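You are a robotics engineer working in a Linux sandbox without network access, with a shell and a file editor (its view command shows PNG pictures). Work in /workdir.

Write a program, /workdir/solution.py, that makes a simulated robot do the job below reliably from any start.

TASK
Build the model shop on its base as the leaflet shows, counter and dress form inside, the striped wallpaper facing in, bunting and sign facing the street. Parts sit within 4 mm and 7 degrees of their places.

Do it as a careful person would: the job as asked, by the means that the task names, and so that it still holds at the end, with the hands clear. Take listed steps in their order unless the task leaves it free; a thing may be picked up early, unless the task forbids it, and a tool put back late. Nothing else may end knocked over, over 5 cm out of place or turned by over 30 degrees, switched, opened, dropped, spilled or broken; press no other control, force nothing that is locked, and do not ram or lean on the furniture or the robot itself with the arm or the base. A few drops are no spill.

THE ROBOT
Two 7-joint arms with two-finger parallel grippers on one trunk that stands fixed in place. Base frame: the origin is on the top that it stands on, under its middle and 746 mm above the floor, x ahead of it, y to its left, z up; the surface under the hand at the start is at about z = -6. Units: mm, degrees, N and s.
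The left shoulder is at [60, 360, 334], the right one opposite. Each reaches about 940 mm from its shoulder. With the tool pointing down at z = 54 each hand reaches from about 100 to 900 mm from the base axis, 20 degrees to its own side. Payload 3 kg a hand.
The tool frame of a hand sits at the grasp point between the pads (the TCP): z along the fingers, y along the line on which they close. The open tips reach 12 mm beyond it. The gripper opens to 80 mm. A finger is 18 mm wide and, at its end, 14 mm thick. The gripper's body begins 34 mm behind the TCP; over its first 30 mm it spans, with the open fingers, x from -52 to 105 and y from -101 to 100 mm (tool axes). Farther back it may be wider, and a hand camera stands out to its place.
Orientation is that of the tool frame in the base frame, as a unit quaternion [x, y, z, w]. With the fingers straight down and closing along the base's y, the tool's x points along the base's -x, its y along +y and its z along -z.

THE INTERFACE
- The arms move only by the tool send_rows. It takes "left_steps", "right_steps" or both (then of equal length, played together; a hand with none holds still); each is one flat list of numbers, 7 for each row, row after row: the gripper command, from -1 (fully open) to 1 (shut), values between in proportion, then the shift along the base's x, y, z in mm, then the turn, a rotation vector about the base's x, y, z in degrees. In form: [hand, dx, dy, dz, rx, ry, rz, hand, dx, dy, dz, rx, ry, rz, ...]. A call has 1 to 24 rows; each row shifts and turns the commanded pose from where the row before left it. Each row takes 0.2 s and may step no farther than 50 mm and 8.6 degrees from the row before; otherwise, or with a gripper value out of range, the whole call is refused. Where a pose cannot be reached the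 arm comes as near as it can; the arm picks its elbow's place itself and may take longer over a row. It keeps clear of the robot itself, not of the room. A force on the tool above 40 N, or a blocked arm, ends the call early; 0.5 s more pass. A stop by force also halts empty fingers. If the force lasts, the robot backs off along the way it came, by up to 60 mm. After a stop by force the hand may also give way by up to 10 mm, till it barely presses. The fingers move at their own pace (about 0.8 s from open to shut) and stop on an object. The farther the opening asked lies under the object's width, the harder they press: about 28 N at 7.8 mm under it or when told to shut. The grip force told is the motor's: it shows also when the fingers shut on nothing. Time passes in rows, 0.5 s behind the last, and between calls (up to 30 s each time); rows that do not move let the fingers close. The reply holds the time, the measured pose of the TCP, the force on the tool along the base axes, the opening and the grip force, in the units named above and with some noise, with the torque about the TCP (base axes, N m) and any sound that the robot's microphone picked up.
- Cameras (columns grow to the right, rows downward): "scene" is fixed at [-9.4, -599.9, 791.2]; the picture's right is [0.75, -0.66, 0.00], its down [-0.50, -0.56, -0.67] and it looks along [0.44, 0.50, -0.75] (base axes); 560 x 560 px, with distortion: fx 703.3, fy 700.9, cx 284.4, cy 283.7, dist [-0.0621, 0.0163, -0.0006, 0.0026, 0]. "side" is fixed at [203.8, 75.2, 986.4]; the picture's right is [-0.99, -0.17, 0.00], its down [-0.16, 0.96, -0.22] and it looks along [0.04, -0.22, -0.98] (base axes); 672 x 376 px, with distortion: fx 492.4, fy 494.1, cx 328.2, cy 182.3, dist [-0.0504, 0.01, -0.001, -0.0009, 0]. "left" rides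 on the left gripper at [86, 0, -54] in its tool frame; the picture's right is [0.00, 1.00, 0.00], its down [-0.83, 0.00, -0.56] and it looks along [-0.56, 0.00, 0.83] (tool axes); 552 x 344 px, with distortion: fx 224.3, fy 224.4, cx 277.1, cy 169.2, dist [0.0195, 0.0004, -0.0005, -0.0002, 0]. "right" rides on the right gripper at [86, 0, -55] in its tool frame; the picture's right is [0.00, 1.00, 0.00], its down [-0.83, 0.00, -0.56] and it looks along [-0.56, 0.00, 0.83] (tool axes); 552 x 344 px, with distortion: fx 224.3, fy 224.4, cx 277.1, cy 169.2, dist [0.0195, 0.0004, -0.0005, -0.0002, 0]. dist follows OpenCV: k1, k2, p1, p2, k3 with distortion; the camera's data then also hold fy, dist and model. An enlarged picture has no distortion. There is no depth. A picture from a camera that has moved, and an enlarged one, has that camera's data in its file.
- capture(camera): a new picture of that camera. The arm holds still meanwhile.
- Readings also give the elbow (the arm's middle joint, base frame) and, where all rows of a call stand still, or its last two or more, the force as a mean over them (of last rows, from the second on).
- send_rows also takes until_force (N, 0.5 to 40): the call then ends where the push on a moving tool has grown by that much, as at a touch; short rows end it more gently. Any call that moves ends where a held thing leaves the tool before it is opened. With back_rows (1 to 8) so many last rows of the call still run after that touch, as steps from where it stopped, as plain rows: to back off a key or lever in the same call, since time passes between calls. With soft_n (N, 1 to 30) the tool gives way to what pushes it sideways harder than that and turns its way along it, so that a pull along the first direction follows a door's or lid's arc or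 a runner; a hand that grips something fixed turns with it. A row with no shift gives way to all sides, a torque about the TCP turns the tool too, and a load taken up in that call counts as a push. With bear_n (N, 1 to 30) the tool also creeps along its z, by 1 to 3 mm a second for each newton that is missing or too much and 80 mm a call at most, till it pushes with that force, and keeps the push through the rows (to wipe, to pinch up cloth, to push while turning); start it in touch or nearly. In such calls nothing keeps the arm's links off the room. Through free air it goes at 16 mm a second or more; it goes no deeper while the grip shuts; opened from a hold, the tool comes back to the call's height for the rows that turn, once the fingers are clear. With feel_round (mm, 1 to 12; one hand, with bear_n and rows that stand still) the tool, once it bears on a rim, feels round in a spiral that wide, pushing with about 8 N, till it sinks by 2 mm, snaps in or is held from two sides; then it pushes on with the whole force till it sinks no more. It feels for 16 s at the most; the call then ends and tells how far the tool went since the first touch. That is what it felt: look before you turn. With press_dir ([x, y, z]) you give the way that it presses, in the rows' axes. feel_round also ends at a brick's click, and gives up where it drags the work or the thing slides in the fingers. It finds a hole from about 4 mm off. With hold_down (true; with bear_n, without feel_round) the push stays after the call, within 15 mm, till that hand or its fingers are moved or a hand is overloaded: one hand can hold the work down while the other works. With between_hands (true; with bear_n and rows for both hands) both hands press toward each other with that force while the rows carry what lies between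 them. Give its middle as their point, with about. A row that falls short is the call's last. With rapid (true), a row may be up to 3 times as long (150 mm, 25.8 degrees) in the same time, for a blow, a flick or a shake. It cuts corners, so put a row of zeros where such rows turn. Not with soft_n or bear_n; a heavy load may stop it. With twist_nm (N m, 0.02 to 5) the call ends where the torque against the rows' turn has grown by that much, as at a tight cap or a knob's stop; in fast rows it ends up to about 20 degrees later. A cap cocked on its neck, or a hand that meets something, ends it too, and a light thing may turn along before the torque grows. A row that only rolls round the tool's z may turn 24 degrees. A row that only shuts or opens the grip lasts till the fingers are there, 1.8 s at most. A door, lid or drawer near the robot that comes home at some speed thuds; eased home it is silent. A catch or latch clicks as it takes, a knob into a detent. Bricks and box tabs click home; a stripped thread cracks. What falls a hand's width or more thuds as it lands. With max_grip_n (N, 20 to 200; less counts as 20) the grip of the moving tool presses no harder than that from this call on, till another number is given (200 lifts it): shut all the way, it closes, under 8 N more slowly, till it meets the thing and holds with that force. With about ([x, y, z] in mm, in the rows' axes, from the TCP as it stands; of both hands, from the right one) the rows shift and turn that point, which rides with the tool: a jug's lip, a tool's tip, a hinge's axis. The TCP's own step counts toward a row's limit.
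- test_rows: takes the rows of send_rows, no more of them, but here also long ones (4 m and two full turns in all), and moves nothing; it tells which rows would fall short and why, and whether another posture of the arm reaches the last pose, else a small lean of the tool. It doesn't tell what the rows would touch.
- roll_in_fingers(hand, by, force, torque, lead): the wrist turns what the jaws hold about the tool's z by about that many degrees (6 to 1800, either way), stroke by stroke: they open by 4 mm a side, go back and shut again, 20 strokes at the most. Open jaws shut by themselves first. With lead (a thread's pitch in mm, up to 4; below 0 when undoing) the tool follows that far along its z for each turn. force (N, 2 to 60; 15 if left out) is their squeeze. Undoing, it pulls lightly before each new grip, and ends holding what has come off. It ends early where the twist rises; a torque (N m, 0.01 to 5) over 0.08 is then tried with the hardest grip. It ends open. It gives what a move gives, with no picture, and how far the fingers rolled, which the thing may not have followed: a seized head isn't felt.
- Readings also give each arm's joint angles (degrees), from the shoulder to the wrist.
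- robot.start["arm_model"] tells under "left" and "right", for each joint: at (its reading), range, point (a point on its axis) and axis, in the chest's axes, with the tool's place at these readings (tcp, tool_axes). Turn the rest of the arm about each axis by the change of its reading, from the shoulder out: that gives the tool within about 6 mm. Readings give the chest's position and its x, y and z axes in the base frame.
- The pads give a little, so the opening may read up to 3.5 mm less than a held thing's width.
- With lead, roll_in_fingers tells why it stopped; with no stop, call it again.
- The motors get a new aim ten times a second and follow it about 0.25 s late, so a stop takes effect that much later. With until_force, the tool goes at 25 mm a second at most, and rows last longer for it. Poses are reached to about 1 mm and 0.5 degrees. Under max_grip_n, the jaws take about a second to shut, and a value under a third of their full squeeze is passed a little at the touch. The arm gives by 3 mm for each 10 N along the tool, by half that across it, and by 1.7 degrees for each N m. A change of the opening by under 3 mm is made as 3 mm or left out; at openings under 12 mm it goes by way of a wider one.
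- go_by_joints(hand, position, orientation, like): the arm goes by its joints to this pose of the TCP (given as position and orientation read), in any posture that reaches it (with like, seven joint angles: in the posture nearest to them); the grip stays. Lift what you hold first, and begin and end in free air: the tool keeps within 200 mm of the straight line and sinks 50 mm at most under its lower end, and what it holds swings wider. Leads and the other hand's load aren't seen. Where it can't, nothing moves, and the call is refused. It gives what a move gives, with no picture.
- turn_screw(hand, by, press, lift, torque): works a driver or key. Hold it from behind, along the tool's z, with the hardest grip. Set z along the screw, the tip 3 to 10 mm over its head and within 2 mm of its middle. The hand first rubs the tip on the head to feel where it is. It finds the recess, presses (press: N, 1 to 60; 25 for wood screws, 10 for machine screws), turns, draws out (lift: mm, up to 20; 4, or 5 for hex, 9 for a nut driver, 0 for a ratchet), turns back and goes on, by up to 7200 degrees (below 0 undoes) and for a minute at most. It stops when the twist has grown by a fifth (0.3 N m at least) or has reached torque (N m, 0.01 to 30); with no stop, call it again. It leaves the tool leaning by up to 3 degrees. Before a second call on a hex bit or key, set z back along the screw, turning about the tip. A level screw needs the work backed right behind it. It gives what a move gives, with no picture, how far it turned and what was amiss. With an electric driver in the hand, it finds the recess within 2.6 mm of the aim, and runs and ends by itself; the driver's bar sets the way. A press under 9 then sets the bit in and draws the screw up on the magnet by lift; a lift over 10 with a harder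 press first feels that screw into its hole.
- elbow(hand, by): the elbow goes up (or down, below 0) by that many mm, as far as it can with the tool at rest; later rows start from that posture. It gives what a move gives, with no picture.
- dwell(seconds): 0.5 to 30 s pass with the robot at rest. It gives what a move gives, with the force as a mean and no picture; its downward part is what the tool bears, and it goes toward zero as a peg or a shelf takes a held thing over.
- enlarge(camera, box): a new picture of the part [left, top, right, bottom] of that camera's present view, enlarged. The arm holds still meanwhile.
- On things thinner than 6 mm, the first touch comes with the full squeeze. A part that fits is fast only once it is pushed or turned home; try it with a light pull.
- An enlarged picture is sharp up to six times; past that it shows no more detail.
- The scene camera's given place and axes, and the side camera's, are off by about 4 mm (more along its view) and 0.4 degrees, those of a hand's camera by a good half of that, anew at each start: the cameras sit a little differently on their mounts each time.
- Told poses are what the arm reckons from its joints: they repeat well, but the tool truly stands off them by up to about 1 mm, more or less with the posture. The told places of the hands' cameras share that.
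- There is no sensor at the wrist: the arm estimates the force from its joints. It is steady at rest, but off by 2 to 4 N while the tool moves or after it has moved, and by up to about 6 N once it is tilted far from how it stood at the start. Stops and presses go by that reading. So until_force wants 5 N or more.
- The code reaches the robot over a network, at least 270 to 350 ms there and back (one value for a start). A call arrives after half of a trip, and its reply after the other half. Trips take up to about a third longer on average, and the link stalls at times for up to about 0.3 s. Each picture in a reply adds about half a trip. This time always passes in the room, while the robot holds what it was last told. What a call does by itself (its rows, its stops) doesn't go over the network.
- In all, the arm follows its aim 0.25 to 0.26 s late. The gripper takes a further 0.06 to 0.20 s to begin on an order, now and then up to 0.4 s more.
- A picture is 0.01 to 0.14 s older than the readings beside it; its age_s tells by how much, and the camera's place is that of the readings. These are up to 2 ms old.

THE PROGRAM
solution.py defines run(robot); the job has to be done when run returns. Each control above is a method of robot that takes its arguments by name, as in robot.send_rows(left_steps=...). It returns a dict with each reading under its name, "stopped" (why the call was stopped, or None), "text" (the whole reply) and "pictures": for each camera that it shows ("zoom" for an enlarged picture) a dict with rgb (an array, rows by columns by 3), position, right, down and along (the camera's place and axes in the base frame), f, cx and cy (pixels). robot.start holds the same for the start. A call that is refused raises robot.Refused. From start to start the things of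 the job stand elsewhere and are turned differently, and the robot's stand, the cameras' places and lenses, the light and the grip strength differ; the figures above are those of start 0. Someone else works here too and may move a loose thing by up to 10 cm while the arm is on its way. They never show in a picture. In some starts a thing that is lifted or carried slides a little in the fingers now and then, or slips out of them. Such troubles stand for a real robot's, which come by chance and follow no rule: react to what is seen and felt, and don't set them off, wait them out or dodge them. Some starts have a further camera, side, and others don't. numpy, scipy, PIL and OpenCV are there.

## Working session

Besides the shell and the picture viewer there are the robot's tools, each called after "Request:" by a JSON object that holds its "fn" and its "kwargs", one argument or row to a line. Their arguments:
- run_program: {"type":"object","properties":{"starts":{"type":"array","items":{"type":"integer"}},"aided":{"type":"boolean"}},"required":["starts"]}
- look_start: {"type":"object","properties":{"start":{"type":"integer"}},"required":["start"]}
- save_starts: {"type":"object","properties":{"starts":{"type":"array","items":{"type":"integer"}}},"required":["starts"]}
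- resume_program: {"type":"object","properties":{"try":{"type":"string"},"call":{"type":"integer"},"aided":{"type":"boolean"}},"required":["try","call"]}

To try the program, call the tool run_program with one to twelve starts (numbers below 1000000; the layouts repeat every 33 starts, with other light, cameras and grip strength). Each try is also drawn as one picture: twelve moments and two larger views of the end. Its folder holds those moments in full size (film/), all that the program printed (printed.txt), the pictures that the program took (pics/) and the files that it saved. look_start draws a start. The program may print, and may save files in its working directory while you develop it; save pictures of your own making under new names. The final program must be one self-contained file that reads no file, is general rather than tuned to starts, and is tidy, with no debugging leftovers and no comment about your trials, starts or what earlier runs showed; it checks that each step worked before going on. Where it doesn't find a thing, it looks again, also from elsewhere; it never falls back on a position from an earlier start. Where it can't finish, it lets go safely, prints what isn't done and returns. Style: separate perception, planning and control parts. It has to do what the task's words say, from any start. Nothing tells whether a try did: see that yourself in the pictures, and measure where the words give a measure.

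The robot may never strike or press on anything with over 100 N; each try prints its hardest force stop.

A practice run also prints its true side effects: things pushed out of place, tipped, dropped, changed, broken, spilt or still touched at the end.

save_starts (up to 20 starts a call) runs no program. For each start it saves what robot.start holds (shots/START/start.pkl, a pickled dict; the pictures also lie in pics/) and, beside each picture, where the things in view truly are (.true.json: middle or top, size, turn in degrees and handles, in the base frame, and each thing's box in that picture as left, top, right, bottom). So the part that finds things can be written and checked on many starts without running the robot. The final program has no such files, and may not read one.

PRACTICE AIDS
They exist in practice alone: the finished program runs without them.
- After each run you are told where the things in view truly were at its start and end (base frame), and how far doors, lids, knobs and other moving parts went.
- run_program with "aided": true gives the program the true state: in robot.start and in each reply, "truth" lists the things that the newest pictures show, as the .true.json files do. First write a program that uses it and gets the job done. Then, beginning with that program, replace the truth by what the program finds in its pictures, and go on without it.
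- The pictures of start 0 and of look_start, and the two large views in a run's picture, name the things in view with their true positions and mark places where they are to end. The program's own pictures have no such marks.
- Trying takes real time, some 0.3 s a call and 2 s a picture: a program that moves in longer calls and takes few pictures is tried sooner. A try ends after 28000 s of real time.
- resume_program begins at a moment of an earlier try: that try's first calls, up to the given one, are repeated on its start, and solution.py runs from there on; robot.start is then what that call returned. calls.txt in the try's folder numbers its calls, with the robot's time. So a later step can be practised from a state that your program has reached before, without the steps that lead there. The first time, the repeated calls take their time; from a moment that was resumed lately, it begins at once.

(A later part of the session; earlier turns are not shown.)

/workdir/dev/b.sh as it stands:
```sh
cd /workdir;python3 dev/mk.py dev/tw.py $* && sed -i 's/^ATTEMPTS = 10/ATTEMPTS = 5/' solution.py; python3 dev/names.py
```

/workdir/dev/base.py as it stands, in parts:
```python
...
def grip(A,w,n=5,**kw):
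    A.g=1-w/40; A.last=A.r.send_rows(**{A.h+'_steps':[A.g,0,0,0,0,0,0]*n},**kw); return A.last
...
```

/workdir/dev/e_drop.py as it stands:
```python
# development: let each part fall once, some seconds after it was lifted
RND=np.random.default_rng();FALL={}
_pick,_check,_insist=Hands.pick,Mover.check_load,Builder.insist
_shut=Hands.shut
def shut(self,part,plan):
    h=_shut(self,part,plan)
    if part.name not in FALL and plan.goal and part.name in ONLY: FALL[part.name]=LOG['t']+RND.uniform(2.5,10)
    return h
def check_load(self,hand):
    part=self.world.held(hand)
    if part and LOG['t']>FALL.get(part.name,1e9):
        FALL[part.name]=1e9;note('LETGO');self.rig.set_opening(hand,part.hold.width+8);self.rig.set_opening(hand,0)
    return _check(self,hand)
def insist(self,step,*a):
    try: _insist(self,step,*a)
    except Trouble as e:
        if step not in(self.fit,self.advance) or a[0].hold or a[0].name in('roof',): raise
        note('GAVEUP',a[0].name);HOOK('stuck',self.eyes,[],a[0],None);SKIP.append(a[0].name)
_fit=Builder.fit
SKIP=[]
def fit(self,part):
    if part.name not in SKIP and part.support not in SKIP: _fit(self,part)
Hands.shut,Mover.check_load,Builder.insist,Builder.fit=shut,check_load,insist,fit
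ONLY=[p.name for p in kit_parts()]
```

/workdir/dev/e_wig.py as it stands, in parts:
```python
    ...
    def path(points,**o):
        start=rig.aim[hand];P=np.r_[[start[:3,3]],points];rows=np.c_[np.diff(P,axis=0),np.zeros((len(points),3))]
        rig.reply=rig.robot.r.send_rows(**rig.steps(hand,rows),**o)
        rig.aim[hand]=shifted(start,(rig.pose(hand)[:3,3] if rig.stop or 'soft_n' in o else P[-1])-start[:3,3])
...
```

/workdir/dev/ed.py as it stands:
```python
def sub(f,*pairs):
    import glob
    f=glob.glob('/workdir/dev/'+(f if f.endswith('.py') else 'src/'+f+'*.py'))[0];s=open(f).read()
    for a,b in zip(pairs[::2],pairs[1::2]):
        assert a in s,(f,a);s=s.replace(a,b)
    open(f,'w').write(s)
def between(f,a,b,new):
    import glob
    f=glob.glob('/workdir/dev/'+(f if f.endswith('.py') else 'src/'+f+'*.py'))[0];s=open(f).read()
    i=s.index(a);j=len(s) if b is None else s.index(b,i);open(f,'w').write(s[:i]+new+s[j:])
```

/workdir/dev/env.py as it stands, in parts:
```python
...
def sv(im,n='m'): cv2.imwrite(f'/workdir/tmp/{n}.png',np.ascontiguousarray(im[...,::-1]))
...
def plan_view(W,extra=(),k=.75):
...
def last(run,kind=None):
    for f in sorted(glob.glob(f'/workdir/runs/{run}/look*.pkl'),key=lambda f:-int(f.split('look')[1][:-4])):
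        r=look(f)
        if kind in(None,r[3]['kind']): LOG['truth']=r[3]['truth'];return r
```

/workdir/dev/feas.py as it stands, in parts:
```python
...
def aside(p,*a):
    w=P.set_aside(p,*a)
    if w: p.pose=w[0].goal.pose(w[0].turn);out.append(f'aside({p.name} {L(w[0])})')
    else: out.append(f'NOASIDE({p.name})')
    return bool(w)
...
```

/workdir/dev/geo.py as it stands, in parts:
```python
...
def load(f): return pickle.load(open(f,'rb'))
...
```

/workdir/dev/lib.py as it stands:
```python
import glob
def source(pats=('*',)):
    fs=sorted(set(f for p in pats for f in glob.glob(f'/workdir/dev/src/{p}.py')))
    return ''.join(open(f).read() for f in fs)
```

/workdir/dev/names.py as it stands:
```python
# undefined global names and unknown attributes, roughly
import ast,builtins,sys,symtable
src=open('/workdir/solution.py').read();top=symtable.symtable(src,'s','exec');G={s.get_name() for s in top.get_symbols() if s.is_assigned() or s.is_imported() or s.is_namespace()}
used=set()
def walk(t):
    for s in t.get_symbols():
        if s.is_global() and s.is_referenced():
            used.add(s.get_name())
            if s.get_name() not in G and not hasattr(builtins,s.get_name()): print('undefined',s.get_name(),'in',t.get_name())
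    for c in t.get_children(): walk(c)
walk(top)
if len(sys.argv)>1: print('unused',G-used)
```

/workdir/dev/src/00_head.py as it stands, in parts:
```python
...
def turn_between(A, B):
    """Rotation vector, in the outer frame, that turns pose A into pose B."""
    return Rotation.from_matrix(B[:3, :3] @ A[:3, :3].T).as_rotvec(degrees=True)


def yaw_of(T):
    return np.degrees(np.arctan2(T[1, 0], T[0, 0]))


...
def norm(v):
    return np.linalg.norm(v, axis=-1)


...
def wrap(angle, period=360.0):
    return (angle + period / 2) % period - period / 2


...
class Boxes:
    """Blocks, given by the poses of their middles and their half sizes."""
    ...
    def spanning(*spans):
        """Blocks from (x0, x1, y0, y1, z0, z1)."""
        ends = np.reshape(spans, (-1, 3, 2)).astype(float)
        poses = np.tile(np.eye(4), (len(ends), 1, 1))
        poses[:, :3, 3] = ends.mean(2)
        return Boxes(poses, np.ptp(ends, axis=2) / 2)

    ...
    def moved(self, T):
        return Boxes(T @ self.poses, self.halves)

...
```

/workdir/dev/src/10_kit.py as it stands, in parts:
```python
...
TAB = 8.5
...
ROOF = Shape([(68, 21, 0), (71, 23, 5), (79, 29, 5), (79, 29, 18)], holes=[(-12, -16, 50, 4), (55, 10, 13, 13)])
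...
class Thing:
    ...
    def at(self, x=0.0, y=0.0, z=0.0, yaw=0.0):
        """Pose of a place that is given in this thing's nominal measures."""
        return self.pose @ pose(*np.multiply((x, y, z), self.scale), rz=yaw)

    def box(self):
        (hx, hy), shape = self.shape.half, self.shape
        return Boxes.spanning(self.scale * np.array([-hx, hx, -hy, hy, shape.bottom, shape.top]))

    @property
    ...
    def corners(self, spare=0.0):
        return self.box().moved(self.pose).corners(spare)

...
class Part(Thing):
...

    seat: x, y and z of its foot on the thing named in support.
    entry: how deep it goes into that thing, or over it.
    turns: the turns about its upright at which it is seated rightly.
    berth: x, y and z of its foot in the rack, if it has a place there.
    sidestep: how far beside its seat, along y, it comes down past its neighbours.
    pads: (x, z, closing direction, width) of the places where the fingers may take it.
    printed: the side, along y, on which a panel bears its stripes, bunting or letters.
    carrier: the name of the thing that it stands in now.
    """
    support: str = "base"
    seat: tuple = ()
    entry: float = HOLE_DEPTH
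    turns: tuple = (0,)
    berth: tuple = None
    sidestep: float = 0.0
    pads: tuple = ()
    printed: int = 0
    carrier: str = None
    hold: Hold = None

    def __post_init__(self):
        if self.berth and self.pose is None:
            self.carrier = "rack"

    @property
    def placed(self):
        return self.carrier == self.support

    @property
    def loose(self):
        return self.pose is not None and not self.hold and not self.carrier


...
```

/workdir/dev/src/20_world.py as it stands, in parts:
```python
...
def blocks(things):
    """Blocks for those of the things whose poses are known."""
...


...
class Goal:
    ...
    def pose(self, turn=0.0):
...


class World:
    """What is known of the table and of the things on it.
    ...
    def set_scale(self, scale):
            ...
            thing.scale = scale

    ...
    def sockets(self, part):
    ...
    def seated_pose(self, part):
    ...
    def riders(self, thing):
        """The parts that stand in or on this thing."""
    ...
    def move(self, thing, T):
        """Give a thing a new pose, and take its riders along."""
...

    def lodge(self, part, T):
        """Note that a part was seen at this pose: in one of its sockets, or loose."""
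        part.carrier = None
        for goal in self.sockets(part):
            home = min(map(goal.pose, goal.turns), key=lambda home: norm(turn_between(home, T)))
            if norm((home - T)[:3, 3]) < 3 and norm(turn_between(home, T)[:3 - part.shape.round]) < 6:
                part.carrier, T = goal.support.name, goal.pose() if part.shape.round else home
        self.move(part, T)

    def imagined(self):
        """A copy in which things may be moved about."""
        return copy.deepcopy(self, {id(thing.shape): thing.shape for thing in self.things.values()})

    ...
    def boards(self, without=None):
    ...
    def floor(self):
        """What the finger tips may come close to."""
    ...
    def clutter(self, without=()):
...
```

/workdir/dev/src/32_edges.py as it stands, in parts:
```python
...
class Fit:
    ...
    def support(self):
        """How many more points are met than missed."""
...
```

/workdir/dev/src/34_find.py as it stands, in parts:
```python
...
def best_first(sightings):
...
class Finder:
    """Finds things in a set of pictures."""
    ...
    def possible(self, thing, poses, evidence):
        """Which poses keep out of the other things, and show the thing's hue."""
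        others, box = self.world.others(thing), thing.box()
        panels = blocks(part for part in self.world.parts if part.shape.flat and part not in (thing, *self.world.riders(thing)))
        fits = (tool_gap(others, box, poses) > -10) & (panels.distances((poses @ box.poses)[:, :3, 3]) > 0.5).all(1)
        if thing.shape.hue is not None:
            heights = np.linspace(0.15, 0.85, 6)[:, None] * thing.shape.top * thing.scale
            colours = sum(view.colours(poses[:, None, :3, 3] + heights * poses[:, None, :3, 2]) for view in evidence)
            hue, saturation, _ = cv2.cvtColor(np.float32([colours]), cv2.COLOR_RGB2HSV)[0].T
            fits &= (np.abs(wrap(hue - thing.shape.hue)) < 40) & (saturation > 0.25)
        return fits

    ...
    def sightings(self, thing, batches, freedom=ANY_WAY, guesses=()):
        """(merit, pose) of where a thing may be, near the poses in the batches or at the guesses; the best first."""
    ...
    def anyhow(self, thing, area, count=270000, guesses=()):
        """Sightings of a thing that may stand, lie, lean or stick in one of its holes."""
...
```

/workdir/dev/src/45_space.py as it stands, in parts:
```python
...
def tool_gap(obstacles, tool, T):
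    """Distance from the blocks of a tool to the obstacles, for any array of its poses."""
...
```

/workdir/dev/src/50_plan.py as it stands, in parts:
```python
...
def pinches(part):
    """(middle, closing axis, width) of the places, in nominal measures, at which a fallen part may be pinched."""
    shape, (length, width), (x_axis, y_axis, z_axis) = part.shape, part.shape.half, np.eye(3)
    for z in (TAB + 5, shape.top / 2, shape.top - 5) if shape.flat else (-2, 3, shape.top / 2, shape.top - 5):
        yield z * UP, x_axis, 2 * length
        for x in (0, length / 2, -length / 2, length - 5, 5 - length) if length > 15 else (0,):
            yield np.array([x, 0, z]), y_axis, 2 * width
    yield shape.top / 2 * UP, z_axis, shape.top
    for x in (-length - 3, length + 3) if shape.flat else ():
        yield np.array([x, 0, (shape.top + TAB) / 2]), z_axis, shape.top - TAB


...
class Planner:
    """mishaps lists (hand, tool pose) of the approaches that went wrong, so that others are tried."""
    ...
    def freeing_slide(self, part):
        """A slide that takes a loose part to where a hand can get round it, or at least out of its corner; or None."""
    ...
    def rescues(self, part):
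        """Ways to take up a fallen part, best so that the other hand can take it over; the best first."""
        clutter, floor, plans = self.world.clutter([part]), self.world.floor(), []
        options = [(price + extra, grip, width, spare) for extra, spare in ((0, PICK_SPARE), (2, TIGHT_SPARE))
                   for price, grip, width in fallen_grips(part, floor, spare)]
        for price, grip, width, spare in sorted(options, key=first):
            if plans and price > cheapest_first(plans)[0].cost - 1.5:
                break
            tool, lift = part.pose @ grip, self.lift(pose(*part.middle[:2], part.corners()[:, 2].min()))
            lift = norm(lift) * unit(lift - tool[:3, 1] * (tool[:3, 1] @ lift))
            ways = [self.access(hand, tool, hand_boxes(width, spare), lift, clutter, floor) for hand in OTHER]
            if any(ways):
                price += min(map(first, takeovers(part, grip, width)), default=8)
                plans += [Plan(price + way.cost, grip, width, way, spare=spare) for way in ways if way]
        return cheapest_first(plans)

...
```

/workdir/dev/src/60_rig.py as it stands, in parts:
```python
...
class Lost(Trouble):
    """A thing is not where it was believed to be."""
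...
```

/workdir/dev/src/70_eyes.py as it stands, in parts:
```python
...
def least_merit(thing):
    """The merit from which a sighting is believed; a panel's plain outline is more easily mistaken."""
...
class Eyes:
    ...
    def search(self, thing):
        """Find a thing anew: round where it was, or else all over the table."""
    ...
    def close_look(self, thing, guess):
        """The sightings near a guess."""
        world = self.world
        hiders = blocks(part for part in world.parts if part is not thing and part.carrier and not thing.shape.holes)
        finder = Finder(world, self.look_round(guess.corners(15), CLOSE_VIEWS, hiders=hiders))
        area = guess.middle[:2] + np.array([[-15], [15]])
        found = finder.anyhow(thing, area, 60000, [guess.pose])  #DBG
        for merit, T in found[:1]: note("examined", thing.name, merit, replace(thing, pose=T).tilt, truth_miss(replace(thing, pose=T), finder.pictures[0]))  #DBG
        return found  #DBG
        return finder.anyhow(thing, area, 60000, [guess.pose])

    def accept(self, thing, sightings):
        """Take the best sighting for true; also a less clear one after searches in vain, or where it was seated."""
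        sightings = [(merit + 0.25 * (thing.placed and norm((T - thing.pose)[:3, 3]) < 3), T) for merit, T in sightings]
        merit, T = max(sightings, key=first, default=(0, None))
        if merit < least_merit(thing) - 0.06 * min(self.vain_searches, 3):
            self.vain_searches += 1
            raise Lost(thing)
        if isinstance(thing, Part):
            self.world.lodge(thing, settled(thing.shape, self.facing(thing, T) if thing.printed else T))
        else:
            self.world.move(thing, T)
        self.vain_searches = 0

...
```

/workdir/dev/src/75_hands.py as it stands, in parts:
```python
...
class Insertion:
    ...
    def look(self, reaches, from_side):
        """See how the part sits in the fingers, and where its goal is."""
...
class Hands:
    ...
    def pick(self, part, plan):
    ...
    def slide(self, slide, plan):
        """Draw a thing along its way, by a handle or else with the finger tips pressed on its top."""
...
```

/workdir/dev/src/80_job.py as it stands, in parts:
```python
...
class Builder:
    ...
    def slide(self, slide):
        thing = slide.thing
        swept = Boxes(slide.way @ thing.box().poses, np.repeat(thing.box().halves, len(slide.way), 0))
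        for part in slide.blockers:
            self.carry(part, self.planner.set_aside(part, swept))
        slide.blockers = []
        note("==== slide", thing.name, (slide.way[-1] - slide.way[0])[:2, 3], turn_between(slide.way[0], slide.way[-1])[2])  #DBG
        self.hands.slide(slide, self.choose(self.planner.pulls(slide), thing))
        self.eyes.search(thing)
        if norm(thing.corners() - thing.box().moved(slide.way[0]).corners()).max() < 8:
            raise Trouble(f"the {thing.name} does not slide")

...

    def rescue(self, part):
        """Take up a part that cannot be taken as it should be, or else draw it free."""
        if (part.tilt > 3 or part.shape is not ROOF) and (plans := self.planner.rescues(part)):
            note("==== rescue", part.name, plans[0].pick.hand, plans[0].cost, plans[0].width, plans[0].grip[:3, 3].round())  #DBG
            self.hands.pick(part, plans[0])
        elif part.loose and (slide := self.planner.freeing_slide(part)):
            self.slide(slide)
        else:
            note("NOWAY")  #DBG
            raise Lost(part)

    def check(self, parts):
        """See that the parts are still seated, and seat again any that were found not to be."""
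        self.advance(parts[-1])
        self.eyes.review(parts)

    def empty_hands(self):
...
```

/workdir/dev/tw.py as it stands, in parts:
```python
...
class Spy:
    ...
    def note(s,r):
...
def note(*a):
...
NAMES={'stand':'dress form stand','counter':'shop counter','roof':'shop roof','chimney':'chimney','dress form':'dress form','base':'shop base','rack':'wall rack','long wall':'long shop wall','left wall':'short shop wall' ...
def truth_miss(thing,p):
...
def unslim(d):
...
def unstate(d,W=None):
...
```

View /workdir/runs/043_start100/film.png

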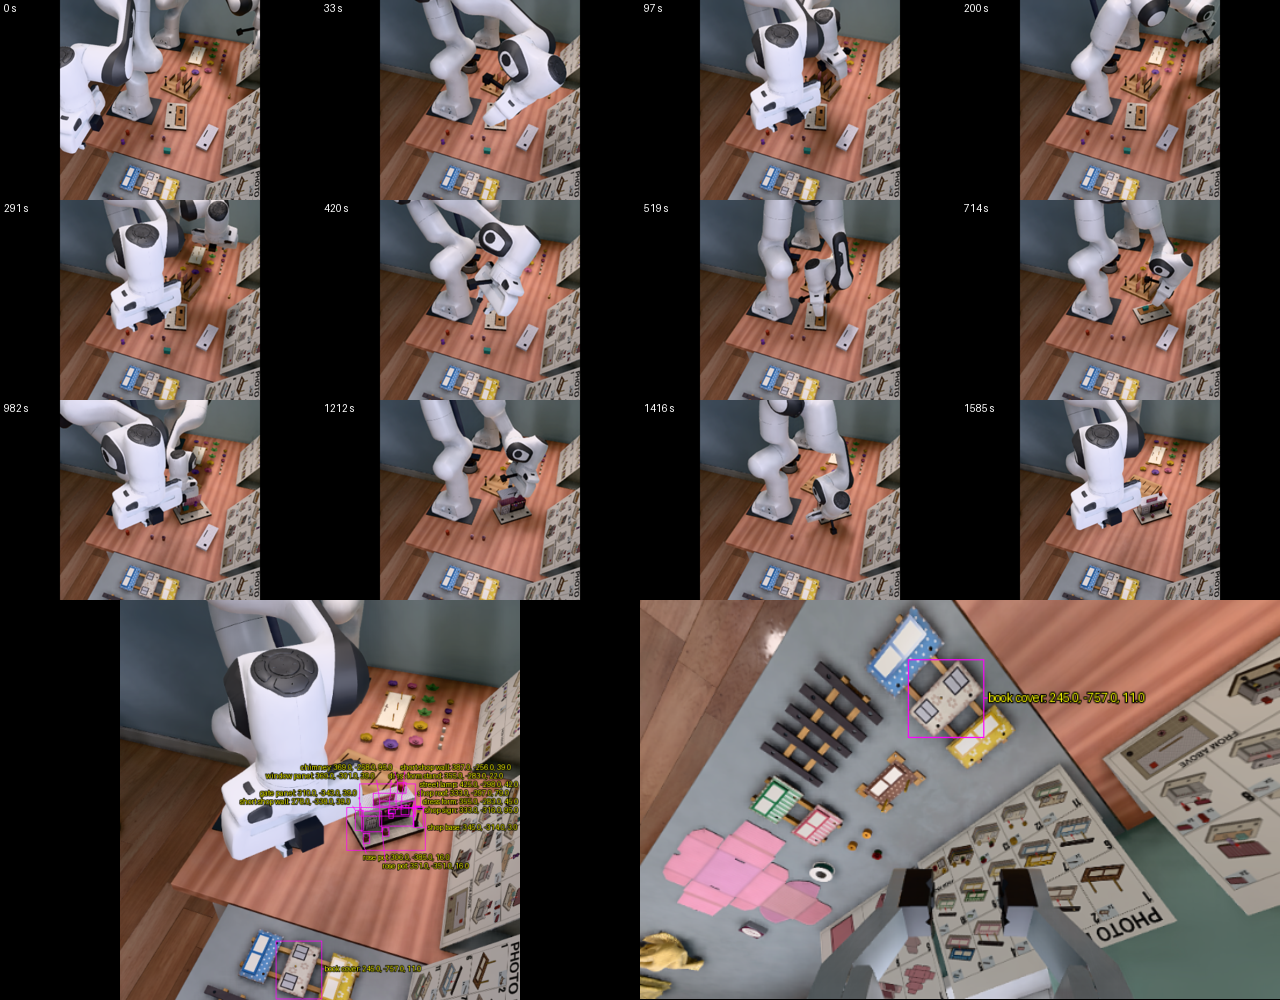

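```bash
cd /workdir && cat dev/env.py && cat > dev/chk.py <<'E'
# stdin: one line per start: "N: x y z yaw, ..." in the order of the reply (base, counter, stand, form, long, short, short, gate, window, roof, sign, chimney, pot, pot, lamp)
exec(open('/workdir/dev/env.py').read())
ORDER=['counter','stand','dress form','long wall','left wall','right wall','gate','window','roof','sign','chimney','left pot','middle pot','lamp']
for line in sys.stdin:
    if ':' not in line: continue
    n,r=line.split(':');R=[[float(x) for x in i.split()]+[0] for i in r.split(',')];best=None
    for s in np.arange(.92,1.08,.004):
        V=World();V.set_scale(s);B=V.base.pose=pose(*R[0][:3],rz=R[0][3])@pose(z=7*s);out=[]
        for p in V.parts:
            p.pose=V.seated_pose(p);c=p.at(z=p.shape.top/2)[:3,3]
            t=min((t for o,t in zip(ORDER,R[1:]) if NAMES[o]==NAMES[p.name]),key=lambda t:norm(t[:3]-c))
            out.append((norm(t[:3]-c),min(abs(wrap(t[3]-R[0][3]-a)) for a in p.turns)*(not p.shape.round),p.name))
        e=sum(o[0]**2 for o in out)
        if best is None or e<best[0]: best=e,s,out
    _,s,out=best;w=max(out);a=max(out,key=lambda o:o[1]);print(n,f'scale {s:.3f} worst {w[0]:.1f} mm ({w[2]}), {a[1]:.0f} deg ({a[2]})')
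E
python3 dev/chk.py <<'E'
100: 345 -314 3 37,308 -311 16 -142,355 -283 22,355 -283 45,318 -278 39 37,278 -338 39 -54,387 -256 39 127,310 -343 39 37,369 -301 39 37,333 -297 79 37,333 -316 95 37,369 -258 95 -143,306 -385 16,351 -351 16,425 -298 42
101: 264 -98 -3 -176,296 -122 11 4,237 -120 17,237 -120 42,267 -145 35 -176,339 -114 35 94,192 -125 35 -86,312 -91 35 -176,235 -97 35 -175,265 -121 79 -176,275 -103 96 -176,210 -135 95 -86,279 -60 11,339 -56 11,182 -66 38
102: 266 -134 2 166,289 -167 16 -15,233 -147 22,233 -147 47,254 -181 40 166,333 -174 40 76,188 -138 40 -104,314 -143 40 166,239 -124 40 166,261 -155 84 166,276 -142 102 166,204 -151 101 -104,352 -118 16,293 -103 16,198 -77 44
104: 238 -166 1 70,205 -184 14 -110,229 -134 20,229 -134 43,196 -150 37 70,194 -224 37 -20,243 -93 37 160,225 -209 37 70,250 -142 37 70,218 -159 78 70,228 -175 94 69,227 -107 94 160,265 -194 14,245 -247 14,298 -109 40
105: 370 -329 2 -146,409 -333 15 -146,358 -361 21,359 -361 45,397 -367 39 -146,442 -306 39 124,323 -387 39 -56,408 -299 39 -146,346 -342 39 -146,382 -346 82 -146,383 -326 99 -146,342 -385 98 35,365 -289 15,415 -255 15,285 -340 42
E
```

```text
import sys,time,pickle,glob,os;sys.path.insert(0,'/workdir/dev')
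from lib import source
from truths import truth
exec(source());exec(open('/workdir/dev/tw.py').read())
HOOK=lambda *a:None
np.set_printoptions(suppress=True,linewidth=150,precision=2)
if os.path.exists("/workdir/tmp/m.png"): os.remove("/workdir/tmp/m.png")
def sv(im,n='m'): cv2.imwrite(f'/workdir/tmp/{n}.png',np.ascontiguousarray(im[...,::-1]))
def tile(ims,cols):
    h=max(i.shape[0] for i in ims);w=max(i.shape[1] for i in ims);o=np.zeros((h*((len(ims)+cols-1)//cols),w*cols,3),np.uint8)
    for k,i in enumerate(ims): o[k//cols*h:k//cols*h+i.shape[0],k%cols*w:k%cols*w+i.shape[1]]=i
    return o
def plan_view(W,extra=(),k=.75):
    im=np.full((int(1200*k),int(750*k),3),255,np.uint8);uv=lambda P:np.int32(np.c_[P[:,0],450-P[:,1]]*k)
    m=cv2.resize(np.uint8(W.room.T[::-1]<=0),(int(700*k),int(1200*k)),interpolation=0)>0;im[:,:m.shape[1]][m]=(225,225,225)
    def bx(B,c,t=1):
        for i in range(len(B.poses)): cv2.polylines(im,[cv2.convexHull(uv(B[i:i+1].corners()))],True,c,t)
    bx(W.backdrop.moved(pose(26)),(200,120,0));bx(W.strays,(255,0,0));bx(COLUMNS,(0,0,0));bx(blocks(W.things.values()),(0,0,255))
    for e in extra: bx(e,(0,160,0))
    for t in W.parts:
        if t.loose: cv2.putText(im,t.name[:5],tuple(map(int,uv(t.middle[None])[0]+(8,0))),0,.35,(160,0,160))
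    return im[int(130*k):int(1120*k)]
def last(run,kind=None):
    for f in sorted(glob.glob(f'/workdir/runs/{run}/look*.pkl'),key=lambda f:-int(f.split('look')[1][:-4])):
        r=look(f)
        if kind in(None,r[3]['kind']): LOG['truth']=r[3]['truth'];return r
100 scale 0.944 worst 1.4 mm (window), 1 deg (counter)
101 scale 1.012 worst 1.6 mm (sign), 1 deg (window)
102 scale 1.020 worst 1.2 mm (chimney), 1 deg (counter)
104 scale 0.952 worst 1.1 mm (right wall), 1 deg (sign)
105 scale 0.988 worst 1.9 mm (left pot), 1 deg (chimney)
```

```bash
cd /workdir && python3 dev/lg.py '042_start74' | tail -8 | cut -c1-460; cat > tmp/a.py <<'E'
exec(open('/workdir/dev/env.py').read())
W,P,t,d=look('/workdir/runs/042_start74/look23.pkl')
print(d['kind'],t.name,t.pose[:3,3],yaw_of(t.pose),[ (x['centre'],x['yaw']) for x in d['truth'] if x['name']=='shop base'])
F=Finder(W,P)
print([(round(m,2),T[:3,3].round(),round(yaw_of(T))) for m,T in F.anyhow(t,d['area'])[:3]])
x=[x for x in d['truth'] if x['name']=='shop base'][0]
T=pose(*x['centre'][:2],t.pose[2,3],rz=x['yaw'])
for o in W.things.values():
    if o is not t and o.pose is not None: print(o.name,getattr(o,'carrier',''),tool_gap(blocks([o]),t.box(),T).round(1))
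E
python3 tmp/a.py
```

```text
866 long wall left 0.8 L0.0: ^883 [049_lon 0.68/62 (0,-0,-10 t0)] S [051_lon 0.84/61 (1,0,-7 t1)] p13 [053_lon 0.67/63 (2,-0,-7 t2)] S <long wall has slid in fingers>
967 left wall right 2.5 L-12.0: ^992 <LETGO> <left wall LOST> w15 c16 E:left 1.05 t0 f-0.30
1142 right wall left 0.8 L0.0: ^1160 <LETGO> [084_rig 0.61/55 (-1,-5,-7 t8)] p12 [086_rig 0.68/55 (-1,-5,-7 t8)] S [088_rig 0.53/187 (-2,-7,-2 t8)] [089_rig 0.53/187 (-2,-7,-2 t8)] [090_rig 0.53/187 (-2,-7,-2 t8)] <right wall has slid in fingers>
1211 right wall left 3.3 L7.9: [091_rig 0.78/47 (-2,-8,0 t0)] [093_rig 0.80/47 (-1,-8,-0 t0)] p8 [095_rig 0.78/47 (-2,-8,-0 t0)] p8 [097_rig 0.75/47 (-2,-8,-0 t0)] [099_rig 0.50/186 (-2,-7,-0 t0)] [100_rig 0.50/186 (-2,-7,-0 t0)] [101_rig 0.50/186 (-2,-7,-0 t0)] p8 [102_rig 0.83/47 (-1,-7,-0 t1)] p8 [104_rig 0.85/47 (-1,-6,-0 t1)] [106_rig 0.46/189 (-1,-6,-0 t1)] [107_rig 0.46/189 (-1,-6,-0 t1)] [108_rig 0.46/189 (-1,-6,-0 t1)] p8 [109_rig 0.83/47 (-0,-7,-
1383 window left 1.8 L0.0: ^1398 <LETGO> <window LOST> w17 c18 E:wind 1.16 t90 f+0.01 f+0.01
1723 rescue window left 6.9 67.6 [46. 12. 42.]: ^1737
1741 handover window right 6.0:
1790 window right 1 L29.9: [143_bas 0.12/122 (-42,-18,-0 t0)] <base LOST> w23 c24 c25 E:base 0.19 t0 (117,91,-0 t0) c26 E:base 0.15 t0 (60,121,-0 t0) c27 E:base 0.19 t0 (106,94,-0 t0) a28 c29 E:base 0.27 t0 (-247,359,-0 t0) c30 E:base 0.13 t0 (17,89,-0 t0) c31 E:base 0.18 t0 (-190,341,-0 t0) c32 E:base 0.22 t0 (-28,325,-0 t0) <base LOST> w33 c34 c35 E:base 0.14 t0 (77,85,-0 t0) c36 E:base 0.14 t0 (29,117,-0 t0) c37 E:base 0.15 t0 (26,132,-0 t0) a38 c39 c40
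wide base [ 259.43 -175.06    9.19] -178.5890984669967 [([217.0, -191.0, 2.0], 168.0)]
[(np.float64(0.45), array([ 240., -195.,    9.]), 168), (np.float64(0.19), array([ 119., -288.,    9.]), -102), (np.float64(0.16), array([ 154., -301.,    9.]), 72)]
rack  60.6
counter base -8.7
stand base -8.7
dress form stand 20.3
long wall base -8.2
left wall base 13.1
right wall base -8.2
window None 487.0
gate rack 122.4
roof None 73.2
chimney None 163.8
sign rack 121.3
lamp rack 67.7
left pot None -12.0
middle pot None 113.4
```

```bash
cd /workdir && grep -n "rescue\|TROUBLE\|REPLY\|examined\|shut\|NOWAY\|slide" runs/042_start70/log.txt | awk -F: '$1>0' | grep -A40 -m1 "rescue.* wall" | cut -c1-190 | head -70
```

```text
131:   853 ==== rescue long wall left 5.848 4.332 [-77.   0.  83.]
135:   879 shut 3.8 4.332 [0.8 0.  1. ]
142:   900   REPLY send_rows ['stopped in row 15 (left hand): the f']
151:   921 shut 4.3 4.332 [0.7 0.5 2.2]
154:   932 TROUBLE the left wall is not where it was
157:   988 examined left wall 0.986 90.104 [-1.2  0.9  0.2] tilt 90
160:  1008 ==== rescue left wall left 8.581 75.806 [25. -5. 47.]
164:  1018 TROUBLE the left wall is not where it was
167:  1076 examined left wall 0.949 89.601 [0.4 0.8 0.2] tilt 90
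170:  1095 ==== rescue left wall right 7.591 75.806 [24. -6. 47.]
174:  1114 TROUBLE the left wall is not where it was
177:  1177 examined left wall 0.964 89.478 [-0.1  0.5  0.6] tilt 90
180:  1196 ==== rescue left wall right 7.871 75.806 [24. -6. 47.]
184:  1216 TROUBLE the left wall is not where it was
187:  1282 examined left wall 0.969 89.627 [-0.8  0.6  0.7] tilt 90
190:  1300 ==== rescue left wall left 7.875 75.806 [23. -6. 47.]
194:  1315 TROUBLE the left wall is not where it was
202:  1338 shut 4.3 4.332 [ 1.2  1.4 -0.1]
205:  1348 TROUBLE the right wall is not where it was
208:  1402 examined right wall 0.934 0.42 [-0.6  0.1 -0.2] tilt 0
214:  1436 shut 4.3 4.332 [ 1.7 -0.4  0.4]
219:  1448 TROUBLE the window is not where it was
222:  1505 examined window 0.916 0.381 [-0.4  0.1  0.8] tilt 0
229:  1533 shut 4.3 4.332 [2.  0.6 0.6]
235:  1554   REPLY send_rows ['stopped in row 15 (left hand): the f']
244:  1575 shut 4.3 4.332 [2.8 1.7 0.2]
247:  1582 TROUBLE the gate is not where it was
250:  1633 examined gate 1.013 4.417 [ 0.2 -0.1 -0.1] tilt 4
257:  1663 shut 4.3 4.332 [ 1.5  0.9 -0.6]
263:  1686   REPLY send_rows ['stopped in row 16 (left hand): the f']
300:  1725 shut 62.4 62.811 [ 2.4  1.2 -0.4]
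305:  1737 TROUBLE the roof is not where it was
313:  1806 examined roof 1.036 0.19 [-0.1  0.  -0.2] tilt 0
318:  1836 shut 16.5 17.327 [ 1.4  0.8 -0.1]
321:  1844 TROUBLE the chimney is not where it was
324:  1902 examined chimney 1.028 0.0 [-0.5  0.1 -0.3] tilt 0
329:  1927 shut 16.5 17.327 [ 2.9  0.9 -0.6]
335:  1947   REPLY send_rows ['stopped in row 16 (left hand): the f']
346:  1970 shut 4.3 4.332 [3.4 1.4 0.1]
351:  1982 TROUBLE the sign is not where it was
354:  2041 examined sign 0.909 0.516 [-0.3 -0.2 -0.2] tilt 0
```

```bash
cd /workdir && python3 dev/lg.py '042_start72' | grep "0\.7[0-9] t" | cut -c1-460; python3 dev/lg.py '042_start69' | grep "40" | cut -c1-460 | head -5
```

```text
958 left wall right 1.2 L0.0: ^973 <LETGO> <left wall LOST> w17 c18 E:left 0.72 t1 c19 E:left 0.66 t15 (-139,133,19 t1) c20 E:left 0.54 t5 (5,-5,-7 t1) c21 E:left 0.77 t1 a22 c23 E:left 0.55 t97 (68,-345,37 t0) c24 E:left 0.66 t17 (33,-419,3 t0) c25 E:left 0.62 t16 (32,-430,-4 t0) c26 E:left 0.57 t89 (69,-342,34 t0) <left wall LOST> w27 c28 E:left 0.88 t1 f-0.20 f+0.01
1348 right wall left 2.7 L12.0: ^1370 <LETGO> <right wall LOST> w29 c30 E:righ 0.72 t0 (1,-0,-5 t0) c31 E:righ 0.43 t58 (-14,132,18 t1) c32 E:righ 0.47 t50 (-17,101,16 t1) c33 E:righ 0.50 t32 (-22,80,-5 t1) a34 c35 E:righ 0.70 t0 c36 E:righ 0.51 t0 (0,-228,-8 t1) c37 E:righ 0.53 t0 (4,-233,-5 t1) c38 E:righ 0.52 t3 (-44,-221,-10 t1) <right wall LOST> w39 c40 E:righ 0.79 t179 (1,-1,-9 t0) c41 E:righ 0.57 t2 (36,-6,-8 t1) c42 E:righ 0.48 t52 (32,-59,10 t1) c
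166 counter right 12.6 L40 to None: ^212 <LETGO> <counter LOST> w5 c6 E:coun 1.14 t180
1105 rescue left wall right 4 44.7 [ 0. -12. 40.]: ^1128
1886 window left 1.7 L0.0: ^1908 <LETGO> <window LOST> w29 c30 E:wind 0.83 t1 c31 E:wind 0.58 t4 (88,182,-6 t1) c32 E:wind 0.58 t6 (131,174,-3 t1) c33 E:wind 0.69 t2 f-0.40 f+0.01
2056 window left 1.7 L0.0: ^2072 DROP2075 <window LOST> w34 c35 E:wind 0.89 t6 f-0.40 f+0.01
2435 roof left 2.8 L0.0: [163_roo 0.05/256 (-30,-81,0 t0)] <roof LOST> w40 c41 E:roof 1.18 t0
```

```bash
cd /workdir && sed -n 155,198p runs/042_start70/log.txt | cut -c1-170 | grep -v "fit\|face"; cat > tmp/a.py <<'E'
exec(open('/workdir/dev/env.py').read())
W,P,t,d=last('042_start70','stuck')
print(t.name,t.middle,t.tilt,t.heading,t.scale)
pl=Planner(W)
for p in pl.rescues(t)[:8]: print(round(p.cost,1),p.pick.hand,round(p.width),p.spare,p.grip[:3,3].round(1),(t.pose@p.grip)[:3,2].round(2))
t0=time.time();s=pl.freeing_slide(t);print(s and (s.way[-1]-s.way[0])[:2,3],time.time()-t0)
sv(plan_view(W,k=.6))
E
python3 tmp/a.py
```

```text
   952   saved 13 wide
   988   saved 14 close
   988 examined left wall 0.986 90.104 [-1.2  0.9  0.2] tilt 90
  1008 ==== rescue left wall left 8.581 75.806 [25. -5. 47.]
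  1018 TROUBLE the left wall is not where it was
  1041   saved 15 wide
  1076   saved 16 close
  1076 examined left wall 0.949 89.601 [0.4 0.8 0.2] tilt 90
  1095 ==== rescue left wall right 7.591 75.806 [24. -6. 47.]
  1114 TROUBLE the left wall is not where it was
  1143   saved 17 wide
  1177   saved 18 close
  1177 examined left wall 0.964 89.478 [-0.1  0.5  0.6] tilt 90
  1196 ==== rescue left wall right 7.871 75.806 [24. -6. 47.]
  1216 TROUBLE the left wall is not where it was
  1248   saved 19 wide
  1282   saved 20 close
  1282 examined left wall 0.969 89.627 [-0.8  0.6  0.7] tilt 90
  1300 ==== rescue left wall left 7.875 75.806 [23. -6. 47.]
  1315 TROUBLE the left wall is not where it was
  1315 GAVEUP left wall
  1315   saved 21 stuck
  1319 ==== right wall left 1.306 lean 0.0 to base
  1328 GO off 17.387 None [-26.  -2.  73. 139.   2.  41. -48.] [-9.0, -1.1, 55.3, 139.3, 1.9, 41.1, -47.8]
left wall [426.49 -66.09   3.32] 89.62725523573874 -27.05999129509031 1.0829480393553006
6.9 right 76 14.0 [23.5 -6.2 47.1] [ 0.01 -0.   -1.  ]
7.0 left 76 14.0 [24.3 -5.7 47.1] [ 0.12  0.23 -0.97]
7.0 right 76 14.0 [24.3 -5.7 47.1] [ 0.12  0.23 -0.97]
7.8 left 76 14.0 [25.  -4.9 47.1] [ 0.23  0.44 -0.87]
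7.8 right 76 14.0 [24.3 -5.7 47.1] [ 0.12  0.23 -0.97]
7.9 left 76 14.0 [23.5 -6.2 47.1] [ 0.01 -0.   -1.  ]
8.4 left 76 14.0 [24.3 -5.7 47.1] [ 0.12  0.23 -0.97]
8.6 left 76 14.0 [23.5 -6.2 47.1] [ 0.01 -0.   -1.  ]
[ 31.17 -15.92] 10.140288352966309
```

```bash
cd /workdir && cat > tmp/e.py <<'E'
import sys;sys.path.insert(0,'/workdir/dev')
from ed import *
sub('34','''        """Which poses keep out of the other things, and show the thing's hue."""
        others, box = self.world.others(thing), thing.box()
        panels = blocks(part for part in self.world.parts if part.shape.flat and part not in (thing, *self.world.riders(thing)))
''','''        """Which poses show the thing's hue and keep out of the other things; a board may have shoved parts aside."""
        world, box = self.world, thing.box()
        others = world.others(thing) if isinstance(thing, Part) else world.boards(thing)
        panels = blocks(part for part in world.parts if part.shape.flat and part not in (thing, *world.riders(thing)))
''')
sub('50','''    for x in (-length - 3, length + 3) if shape.flat else ():
        yield np.array([x, 0, (shape.top + TAB) / 2]), z_axis, shape.top - TAB
''','''    beside_tab = shape.profile[0, 0] + 11 / part.scale
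    for x in (-beside_tab, beside_tab) if shape.flat else ():
        yield np.array([x, 0, (shape.top + TAB) / 2]), z_axis, shape.top - TAB
''','''        clutter, floor, plans = self.world.clutter([part]), self.world.floor(), []
        options = [(price + extra''','''        clutter, floor, plans = self.world.clutter([part]), self.world.floor(), []
        if part.shape.flat:
            clutter += part.box(rings=2).moved(part.pose)
        options = [(price + extra''')
sub('10','''    def box(self):
        (hx, hy), shape = self.shape.half, self.shape
        return Boxes.spanning(self.scale * np.array([-hx, hx, -hy, hy, shape.bottom, shape.top]))
''','''    def box(self, rings=None):
        """A block round the thing, or round so many of its lowest rings."""
        hx, hy, top = self.shape.profile[:rings].max(0)
        return Boxes.spanning(self.scale * np.array([-hx, hx, -hy, hy, self.shape.bottom, top]))
''','''    carrier: the name of the thing that it stands in now.
''','''    carrier: the name of the thing that it stands in now.
    fumbles: how often the fingers have failed to take it up where it fell.
''','''    hold: Hold = None

''','''    hold: Hold = None
    fumbles: int = 0

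''')
between('80','    def rescue(self, part):','    def check(self','''    def rescue(self, part):
        """Take up a part that cannot be taken as it should be, or draw it free where that fails."""
        plans = self.planner.rescues(part) if part.tilt > 3 or part.shape is not ROOF else []
        if part.loose and (not plans or part.fumbles > 2) and (slide := self.planner.freeing_slide(part)):
            part.fumbles = 0
            self.slide(slide)
        elif plans:
            note("==== rescue", part.name, plans[0].pick.hand, plans[0].cost, plans[0].width, plans[0].grip[:3, 3].round())  #DBG
            part.fumbles += 1
            self.hands.pick(part, plans[0])
            part.fumbles = 0
        else:
            note("NOWAY")  #DBG
            raise Lost(part)

''')
sub('80','''        self.eyes.search(thing)
        if norm(thing.corners()''','''        for board in (self.world.base, self.world.rack):
            if board is not thing and tool_gap(blocks([board]), thing.box(), slide.way).min() < 3:
                self.eyes.search(board)
        self.eyes.search(thing)
        if norm(thing.corners()''')
E
python3 tmp/e.py; python3 tmp/a.py
cat > tmp/ph.py <<'E'
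exec(open('/workdir/dev/env.py').read())
fs=sorted(glob.glob('/workdir/runs/04[0-2]*/look*.pkl')+glob.glob('/workdir/runs/03[5-9]*/look*.pkl'));out=[]
t0=time.time()
for f in fs[int(sys.argv[1])::2]:
    if time.time()-t0>420: break
    d=pickle.load(open(f,'rb'))
    if d['kind']!='close' or d['name'] in('base','rack'): continue
    W=unstate(d['world']);c=d['area'].mean(0);P=None
    for t in W.parts:
        if not t.shape.flat: continue
        for g in W.sockets(t):
            T=g.pose(g.turns[0]);m=replace(t,pose=T).middle
            if norm(m[:2]-c)>25 or (t.name!=d['name'] and t.carrier==g.support.name): continue
            P=P or [unslim(p) for p in d['pics']]
            if not P: continue
            there=any(x['name']==NAMES[t.name] and norm(x['centre']-m)<3.5 and x['tilt']<6 for x in d['truth'])
            near=min([norm(x['centre']-m) for x in d['truth'] if x['name']==NAMES[t.name]],default=999)
            mer,U=Finder(W,P).sightings(t,[],guesses=[T])[0]
            if norm((U-T)[:3,3])<3 and norm(turn_between(U,T))<6 or there: out.append((there,round(mer,2),t.name,g.support.name,round(near),f[14:]))
for o in sorted(out,reverse=True):
    if o[1]>.45: print(*o)
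print(len(out))
E
export OMP_NUM_THREADS=1; python3 tmp/ph.py 0 > tmp/ph0 & python3 tmp/ph.py 1 > tmp/ph1; wait; cat tmp/ph0 tmp/ph1 | sort
```

```text
left wall [426.49 -66.09   3.32] 89.62725523573874 -27.05999129509031 1.0829480393553006
[ 31.17 -15.92] 9.689630508422852
36
38
False 0.48 right wall rack 4 042_start69/look22.pkl
False 0.49 gate base 4 041_start83/look30.pkl
False 0.51 long wall base 6 042_start70/look12.pkl
False 0.51 window base 11 042_start70/look25.pkl
False 0.6 sign roof 6 041_start68/look36.pkl
False 0.62 gate base 9 042_start72/look52.pkl
False 0.63 window base 8 042_start72/look50.pkl
True 0.63 gate rack 2 042_start70/look27.pkl
True 0.69 right wall base 2 042_start72/look30.pkl
True 0.7 right wall base 2 042_start72/look35.pkl
True 0.72 left wall base 2 042_start72/look18.pkl
True 0.72 right wall base 2 042_start72/look46.pkl
True 0.73 right wall base 2 042_start72/look40.pkl
True 0.74 window base 1 041_start68/look27.pkl
True 0.75 left wall base 2 042_start72/look21.pkl
True 0.8 long wall rack 1 041_start66/look15.pkl
True 0.81 long wall rack 1 041_start66/look17.pkl
True 0.82 window rack 0 042_start69/look30.pkl
True 0.83 left wall base 0 041_start85/look34.pkl
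True 0.86 sign roof 1 042_start69/look47.pkl
True 0.86 window base 1 041_start68/look30.pkl
True 0.87 left wall base 2 042_start72/look28.pkl
True 0.87 sign rack 1 041_start85/look72.pkl
True 0.88 long wall rack 1 037_start24/look08.pkl
True 0.89 right wall base 1 041_start66/look29.pkl
True 0.9 gate base 1 042_start69/look39.pkl
True 0.9 long wall base 1 042_start72/look16.pkl
True 0.9 sign roof 0 042_start70/look33.pkl
True 0.92 gate base 1 041_start66/look33.pkl
True 0.92 sign rack 1 041_start66/look49.pkl
True 0.92 sign roof 1 042_start72/look62.pkl
True 0.93 long wall base 0 041_start85/look32.pkl
True 0.93 long wall base 1 041_start83/look18.pkl
True 0.93 right wall base 0 042_start70/look23.pkl
True 0.95 long wall base 1 041_start68/look21.pkl
True 0.96 sign roof 1 041_start83/look40.pkl
True 0.99 long wall base 1 042_start69/look14.pkl
True 0.99 long wall rack 1 042_start74/look14.pkl
True 1.01 right wall base 1 041_start68/look25.pkl
True 1.03 left wall rack 1 042_start74/look16.pkl
True 1.04 right wall rack 1 041_start83/look22.pkl
True 1.08 right wall rack 1 041_start83/look24.pkl
```

```bash
cd /workdir && sed -i 's/if not t.shape.flat: continue/if t.shape.flat: continue/; s/norm(m\[:2\]-c)>25/norm(m[:2]-c)>45/; s/norm(turn_between(U,T))<6/norm(turn_between(U,T)[:3-t.shape.round])<6/; s/o\[1\]>.45/o[1]>.35/' tmp/ph.py; export OMP_NUM_THREADS=1; python3 tmp/ph.py 0 > tmp/ph0 & python3 tmp/ph.py 1 > tmp/ph1; wait; cat tmp/ph0 tmp/ph1 | sort
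```

```text
48
52
False 0.37 chimney roof 294 041_start68/look28.pkl
False 0.41 counter base 7 042_start74/look06.pkl
False 0.65 roof base 12 042_start72/look60.pkl
True 0.68 roof base 1 041_start83/look40.pkl
True 0.85 chimney roof 0 041_start68/look34.pkl
True 0.89 stand base 1 042_start70/look08.pkl
True 0.93 chimney roof 0 042_start69/look45.pkl
True 0.94 left pot base 0 041_start68/look40.pkl
True 0.97 dress form stand 1 041_start66/look13.pkl
True 0.97 middle pot base 1 041_start83/look46.pkl
True 1.0 dress form stand 2 042_start72/look14.pkl
True 1.01 dress form stand 1 041_start85/look30.pkl
True 1.01 dress form stand 1 042_start74/look12.pkl
True 1.02 dress form stand 0 042_start69/look12.pkl
True 1.03 roof base 1 042_start70/look29.pkl
True 1.04 roof base 1 041_start66/look35.pkl
True 1.06 roof base 1 042_start72/look54.pkl
True 1.07 roof base 0 042_start69/look43.pkl
True 1.09 lamp base 1 042_start72/look64.pkl
True 1.1 lamp base 1 041_start66/look51.pkl
True 1.1 lamp base 1 042_start69/look49.pkl
True 1.14 lamp base 1 041_start83/look42.pkl
```

```bash
cd /workdir && cat > tmp/e.py <<'E'
import sys;sys.path.insert(0,'/workdir/dev')
from ed import *
between('20','    def lodge(self','    def imagined','''    def socket_at(self, part, T):
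        """(name of the support, exact pose) of the socket in which a part at this pose stands, or None."""
        for goal in self.sockets(part):
            home = min(map(goal.pose, goal.turns), key=lambda home: norm(turn_between(home, T)))
            if norm((home - T)[:3, 3]) < 3 and norm(turn_between(home, T)[:3 - part.shape.round]) < 6:
                return goal.support.name, goal.pose() if part.shape.round else home
        return None

    def lodge(self, part, T):
        """Note that a part was seen at this pose: in one of its sockets, or loose."""
        part.carrier, T = self.socket_at(part, T) or (None, T)
        self.move(part, T)

''')
between('70','        found = finder.anyhow(thing, area, 60000, [guess.pose])  #DBG','        if merit < least_merit(thing) - 0.06','''        found = [(merit + self.credit(thing, T), T) for merit, T in finder.anyhow(thing, area, 60000, [guess.pose])]
        for merit, T in best_first(found)[:1]: note("examined", thing.name, merit, replace(thing, pose=T).tilt, truth_miss(replace(thing, pose=T), finder.pictures[0]))  #DBG
        return found

    def credit(self, thing, T):
        """What speaks for a pose apart from the edges: the part was seated there, or a panel stands right in a slot."""
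        if thing.placed and norm((T - thing.pose)[:3, 3]) < 3:
            return 0.25
        slotted = thing.shape.flat and any(self.world.socket_at(thing, T @ pose(rz=turn)) for turn in (0, 180))
        return 0.15 * slotted

    def accept(self, thing, sightings):
        """Take the best sighting for true; after searches in vain also a less clear one."""
        merit, T = max(sightings, key=first, default=(0, None))
''')
E
python3 tmp/e.py; cp -r dev/src dev/src_bak43; bash dev/b.sh dev/e_drop.py; grep -B3 -A6 "above 40\|40 N" runs/042_start69/log.txt | cut -c1-200 | head -30; grep -n "bear_n" runs/042_start69/calls.txt | cut -c1-250 | head -5
```

```text
  3286   fit 205_middle_pot 0.62/260 [0.21 0.28 0.99 0.04 0.03 0.08] true-est [ 0.5  0.2 -0.3] tilt 84
  3289   fit 206_middle_pot 0.60/185 [-0.42 -0.51 -0.06  0.02  0.02 -0.12] true-est [0.9 0.7 0.7] tilt 84
  3293   REPLY send_rows ['stopped in row 8 (left hand): the fo']
  3297   REPLY send_rows ['stops so far: 1, the hardest at 40 N', 'stopped in row 2 (left hand): the force on the tool passed its limit at 40 N (the readings are from after the stop); the commanded po
  3320   saved 56 wide
  3354   saved 57 close
  3354 examined middle pot 0.957 83.04 [0.9 0.2 0.7] tilt 84
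  3354 TROUBLE the middle pot does not slide
  3354 ==== slide middle pot [ 55.84 -21.96] 0.0
  3378   fit 207_middle_pot 0.66/127 [ 0.01 -0.51 -0.82 -0.01 -0.01  0.18] true-est [0.9 0.7 1.5] tilt 84
  3380   fit 208_middle_pot 0.51/227 [ 0.58  0.35  0.93 -0.02 -0.02  0.13] true-est [ 0.4  0.4 -0.2] tilt 84
  3383   fit 209_middle_pot 0.61/155 [-0.81 -0.15  0.1  -0.01 -0.01 -0.91] true-est [1.  0.4 0.6] tilt 84
  3387   REPLY send_rows ['stops so far: 1, the hardest at 40 N', 'stopped in row 9 (right hand): the f']
  3431   saved 58 wide
  3466   saved 59 close
  3466 examined middle pot 0.926 83.07 [0.3 0.5 0.7] tilt 84
  3466 ==== rescue middle pot left 14.651 19.136 [ 0.  6. 36.]
  3480   fit 210_middle_pot 0.78/107 [-0.42  0.52  1.01  0.01  0.   -0.34] true-est [ 0.6 -0.1 -0.3] tilt 84
  3482   fit 211_middle_pot 0.69/197 [ 0.09 -0.07  0.83  0.01  0.    0.21] true-est [ 0.6  0.  -0.1] tilt 84
--
  3488 shut 17.8 19.136 [-1.8  1.7  0.1]
  3488 lift
  3492 ==== rescue-lay middle pot
  3505   REPLY send_rows ['stops so far: 1, the hardest at 40 N', 'stopped in row 10 (left hand): the f']
  3533   saved 60 wide
  3570 GO off 6.758 None [ -76.   -2.   87.  151.    4.   29. -108.] [-70.0, -1.0, 80.4, 151.2, 1.7, 29.0, -106.3]
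  3570   saved 61 close
  3570 examined middle pot 0.977 82.11 [ 0.2 -0.4  0.5] tilt 84
  3570 ==== rescue middle pot right 2.519 19.136 [ 0.  7. -1.]
  3583   fit 213_middle_pot 0.95/94 [-0.36 -0.08 -0.26  0.01 -0.   -0.9 ] true-est [ 0.3 -0.3  0.7] tilt 84
```

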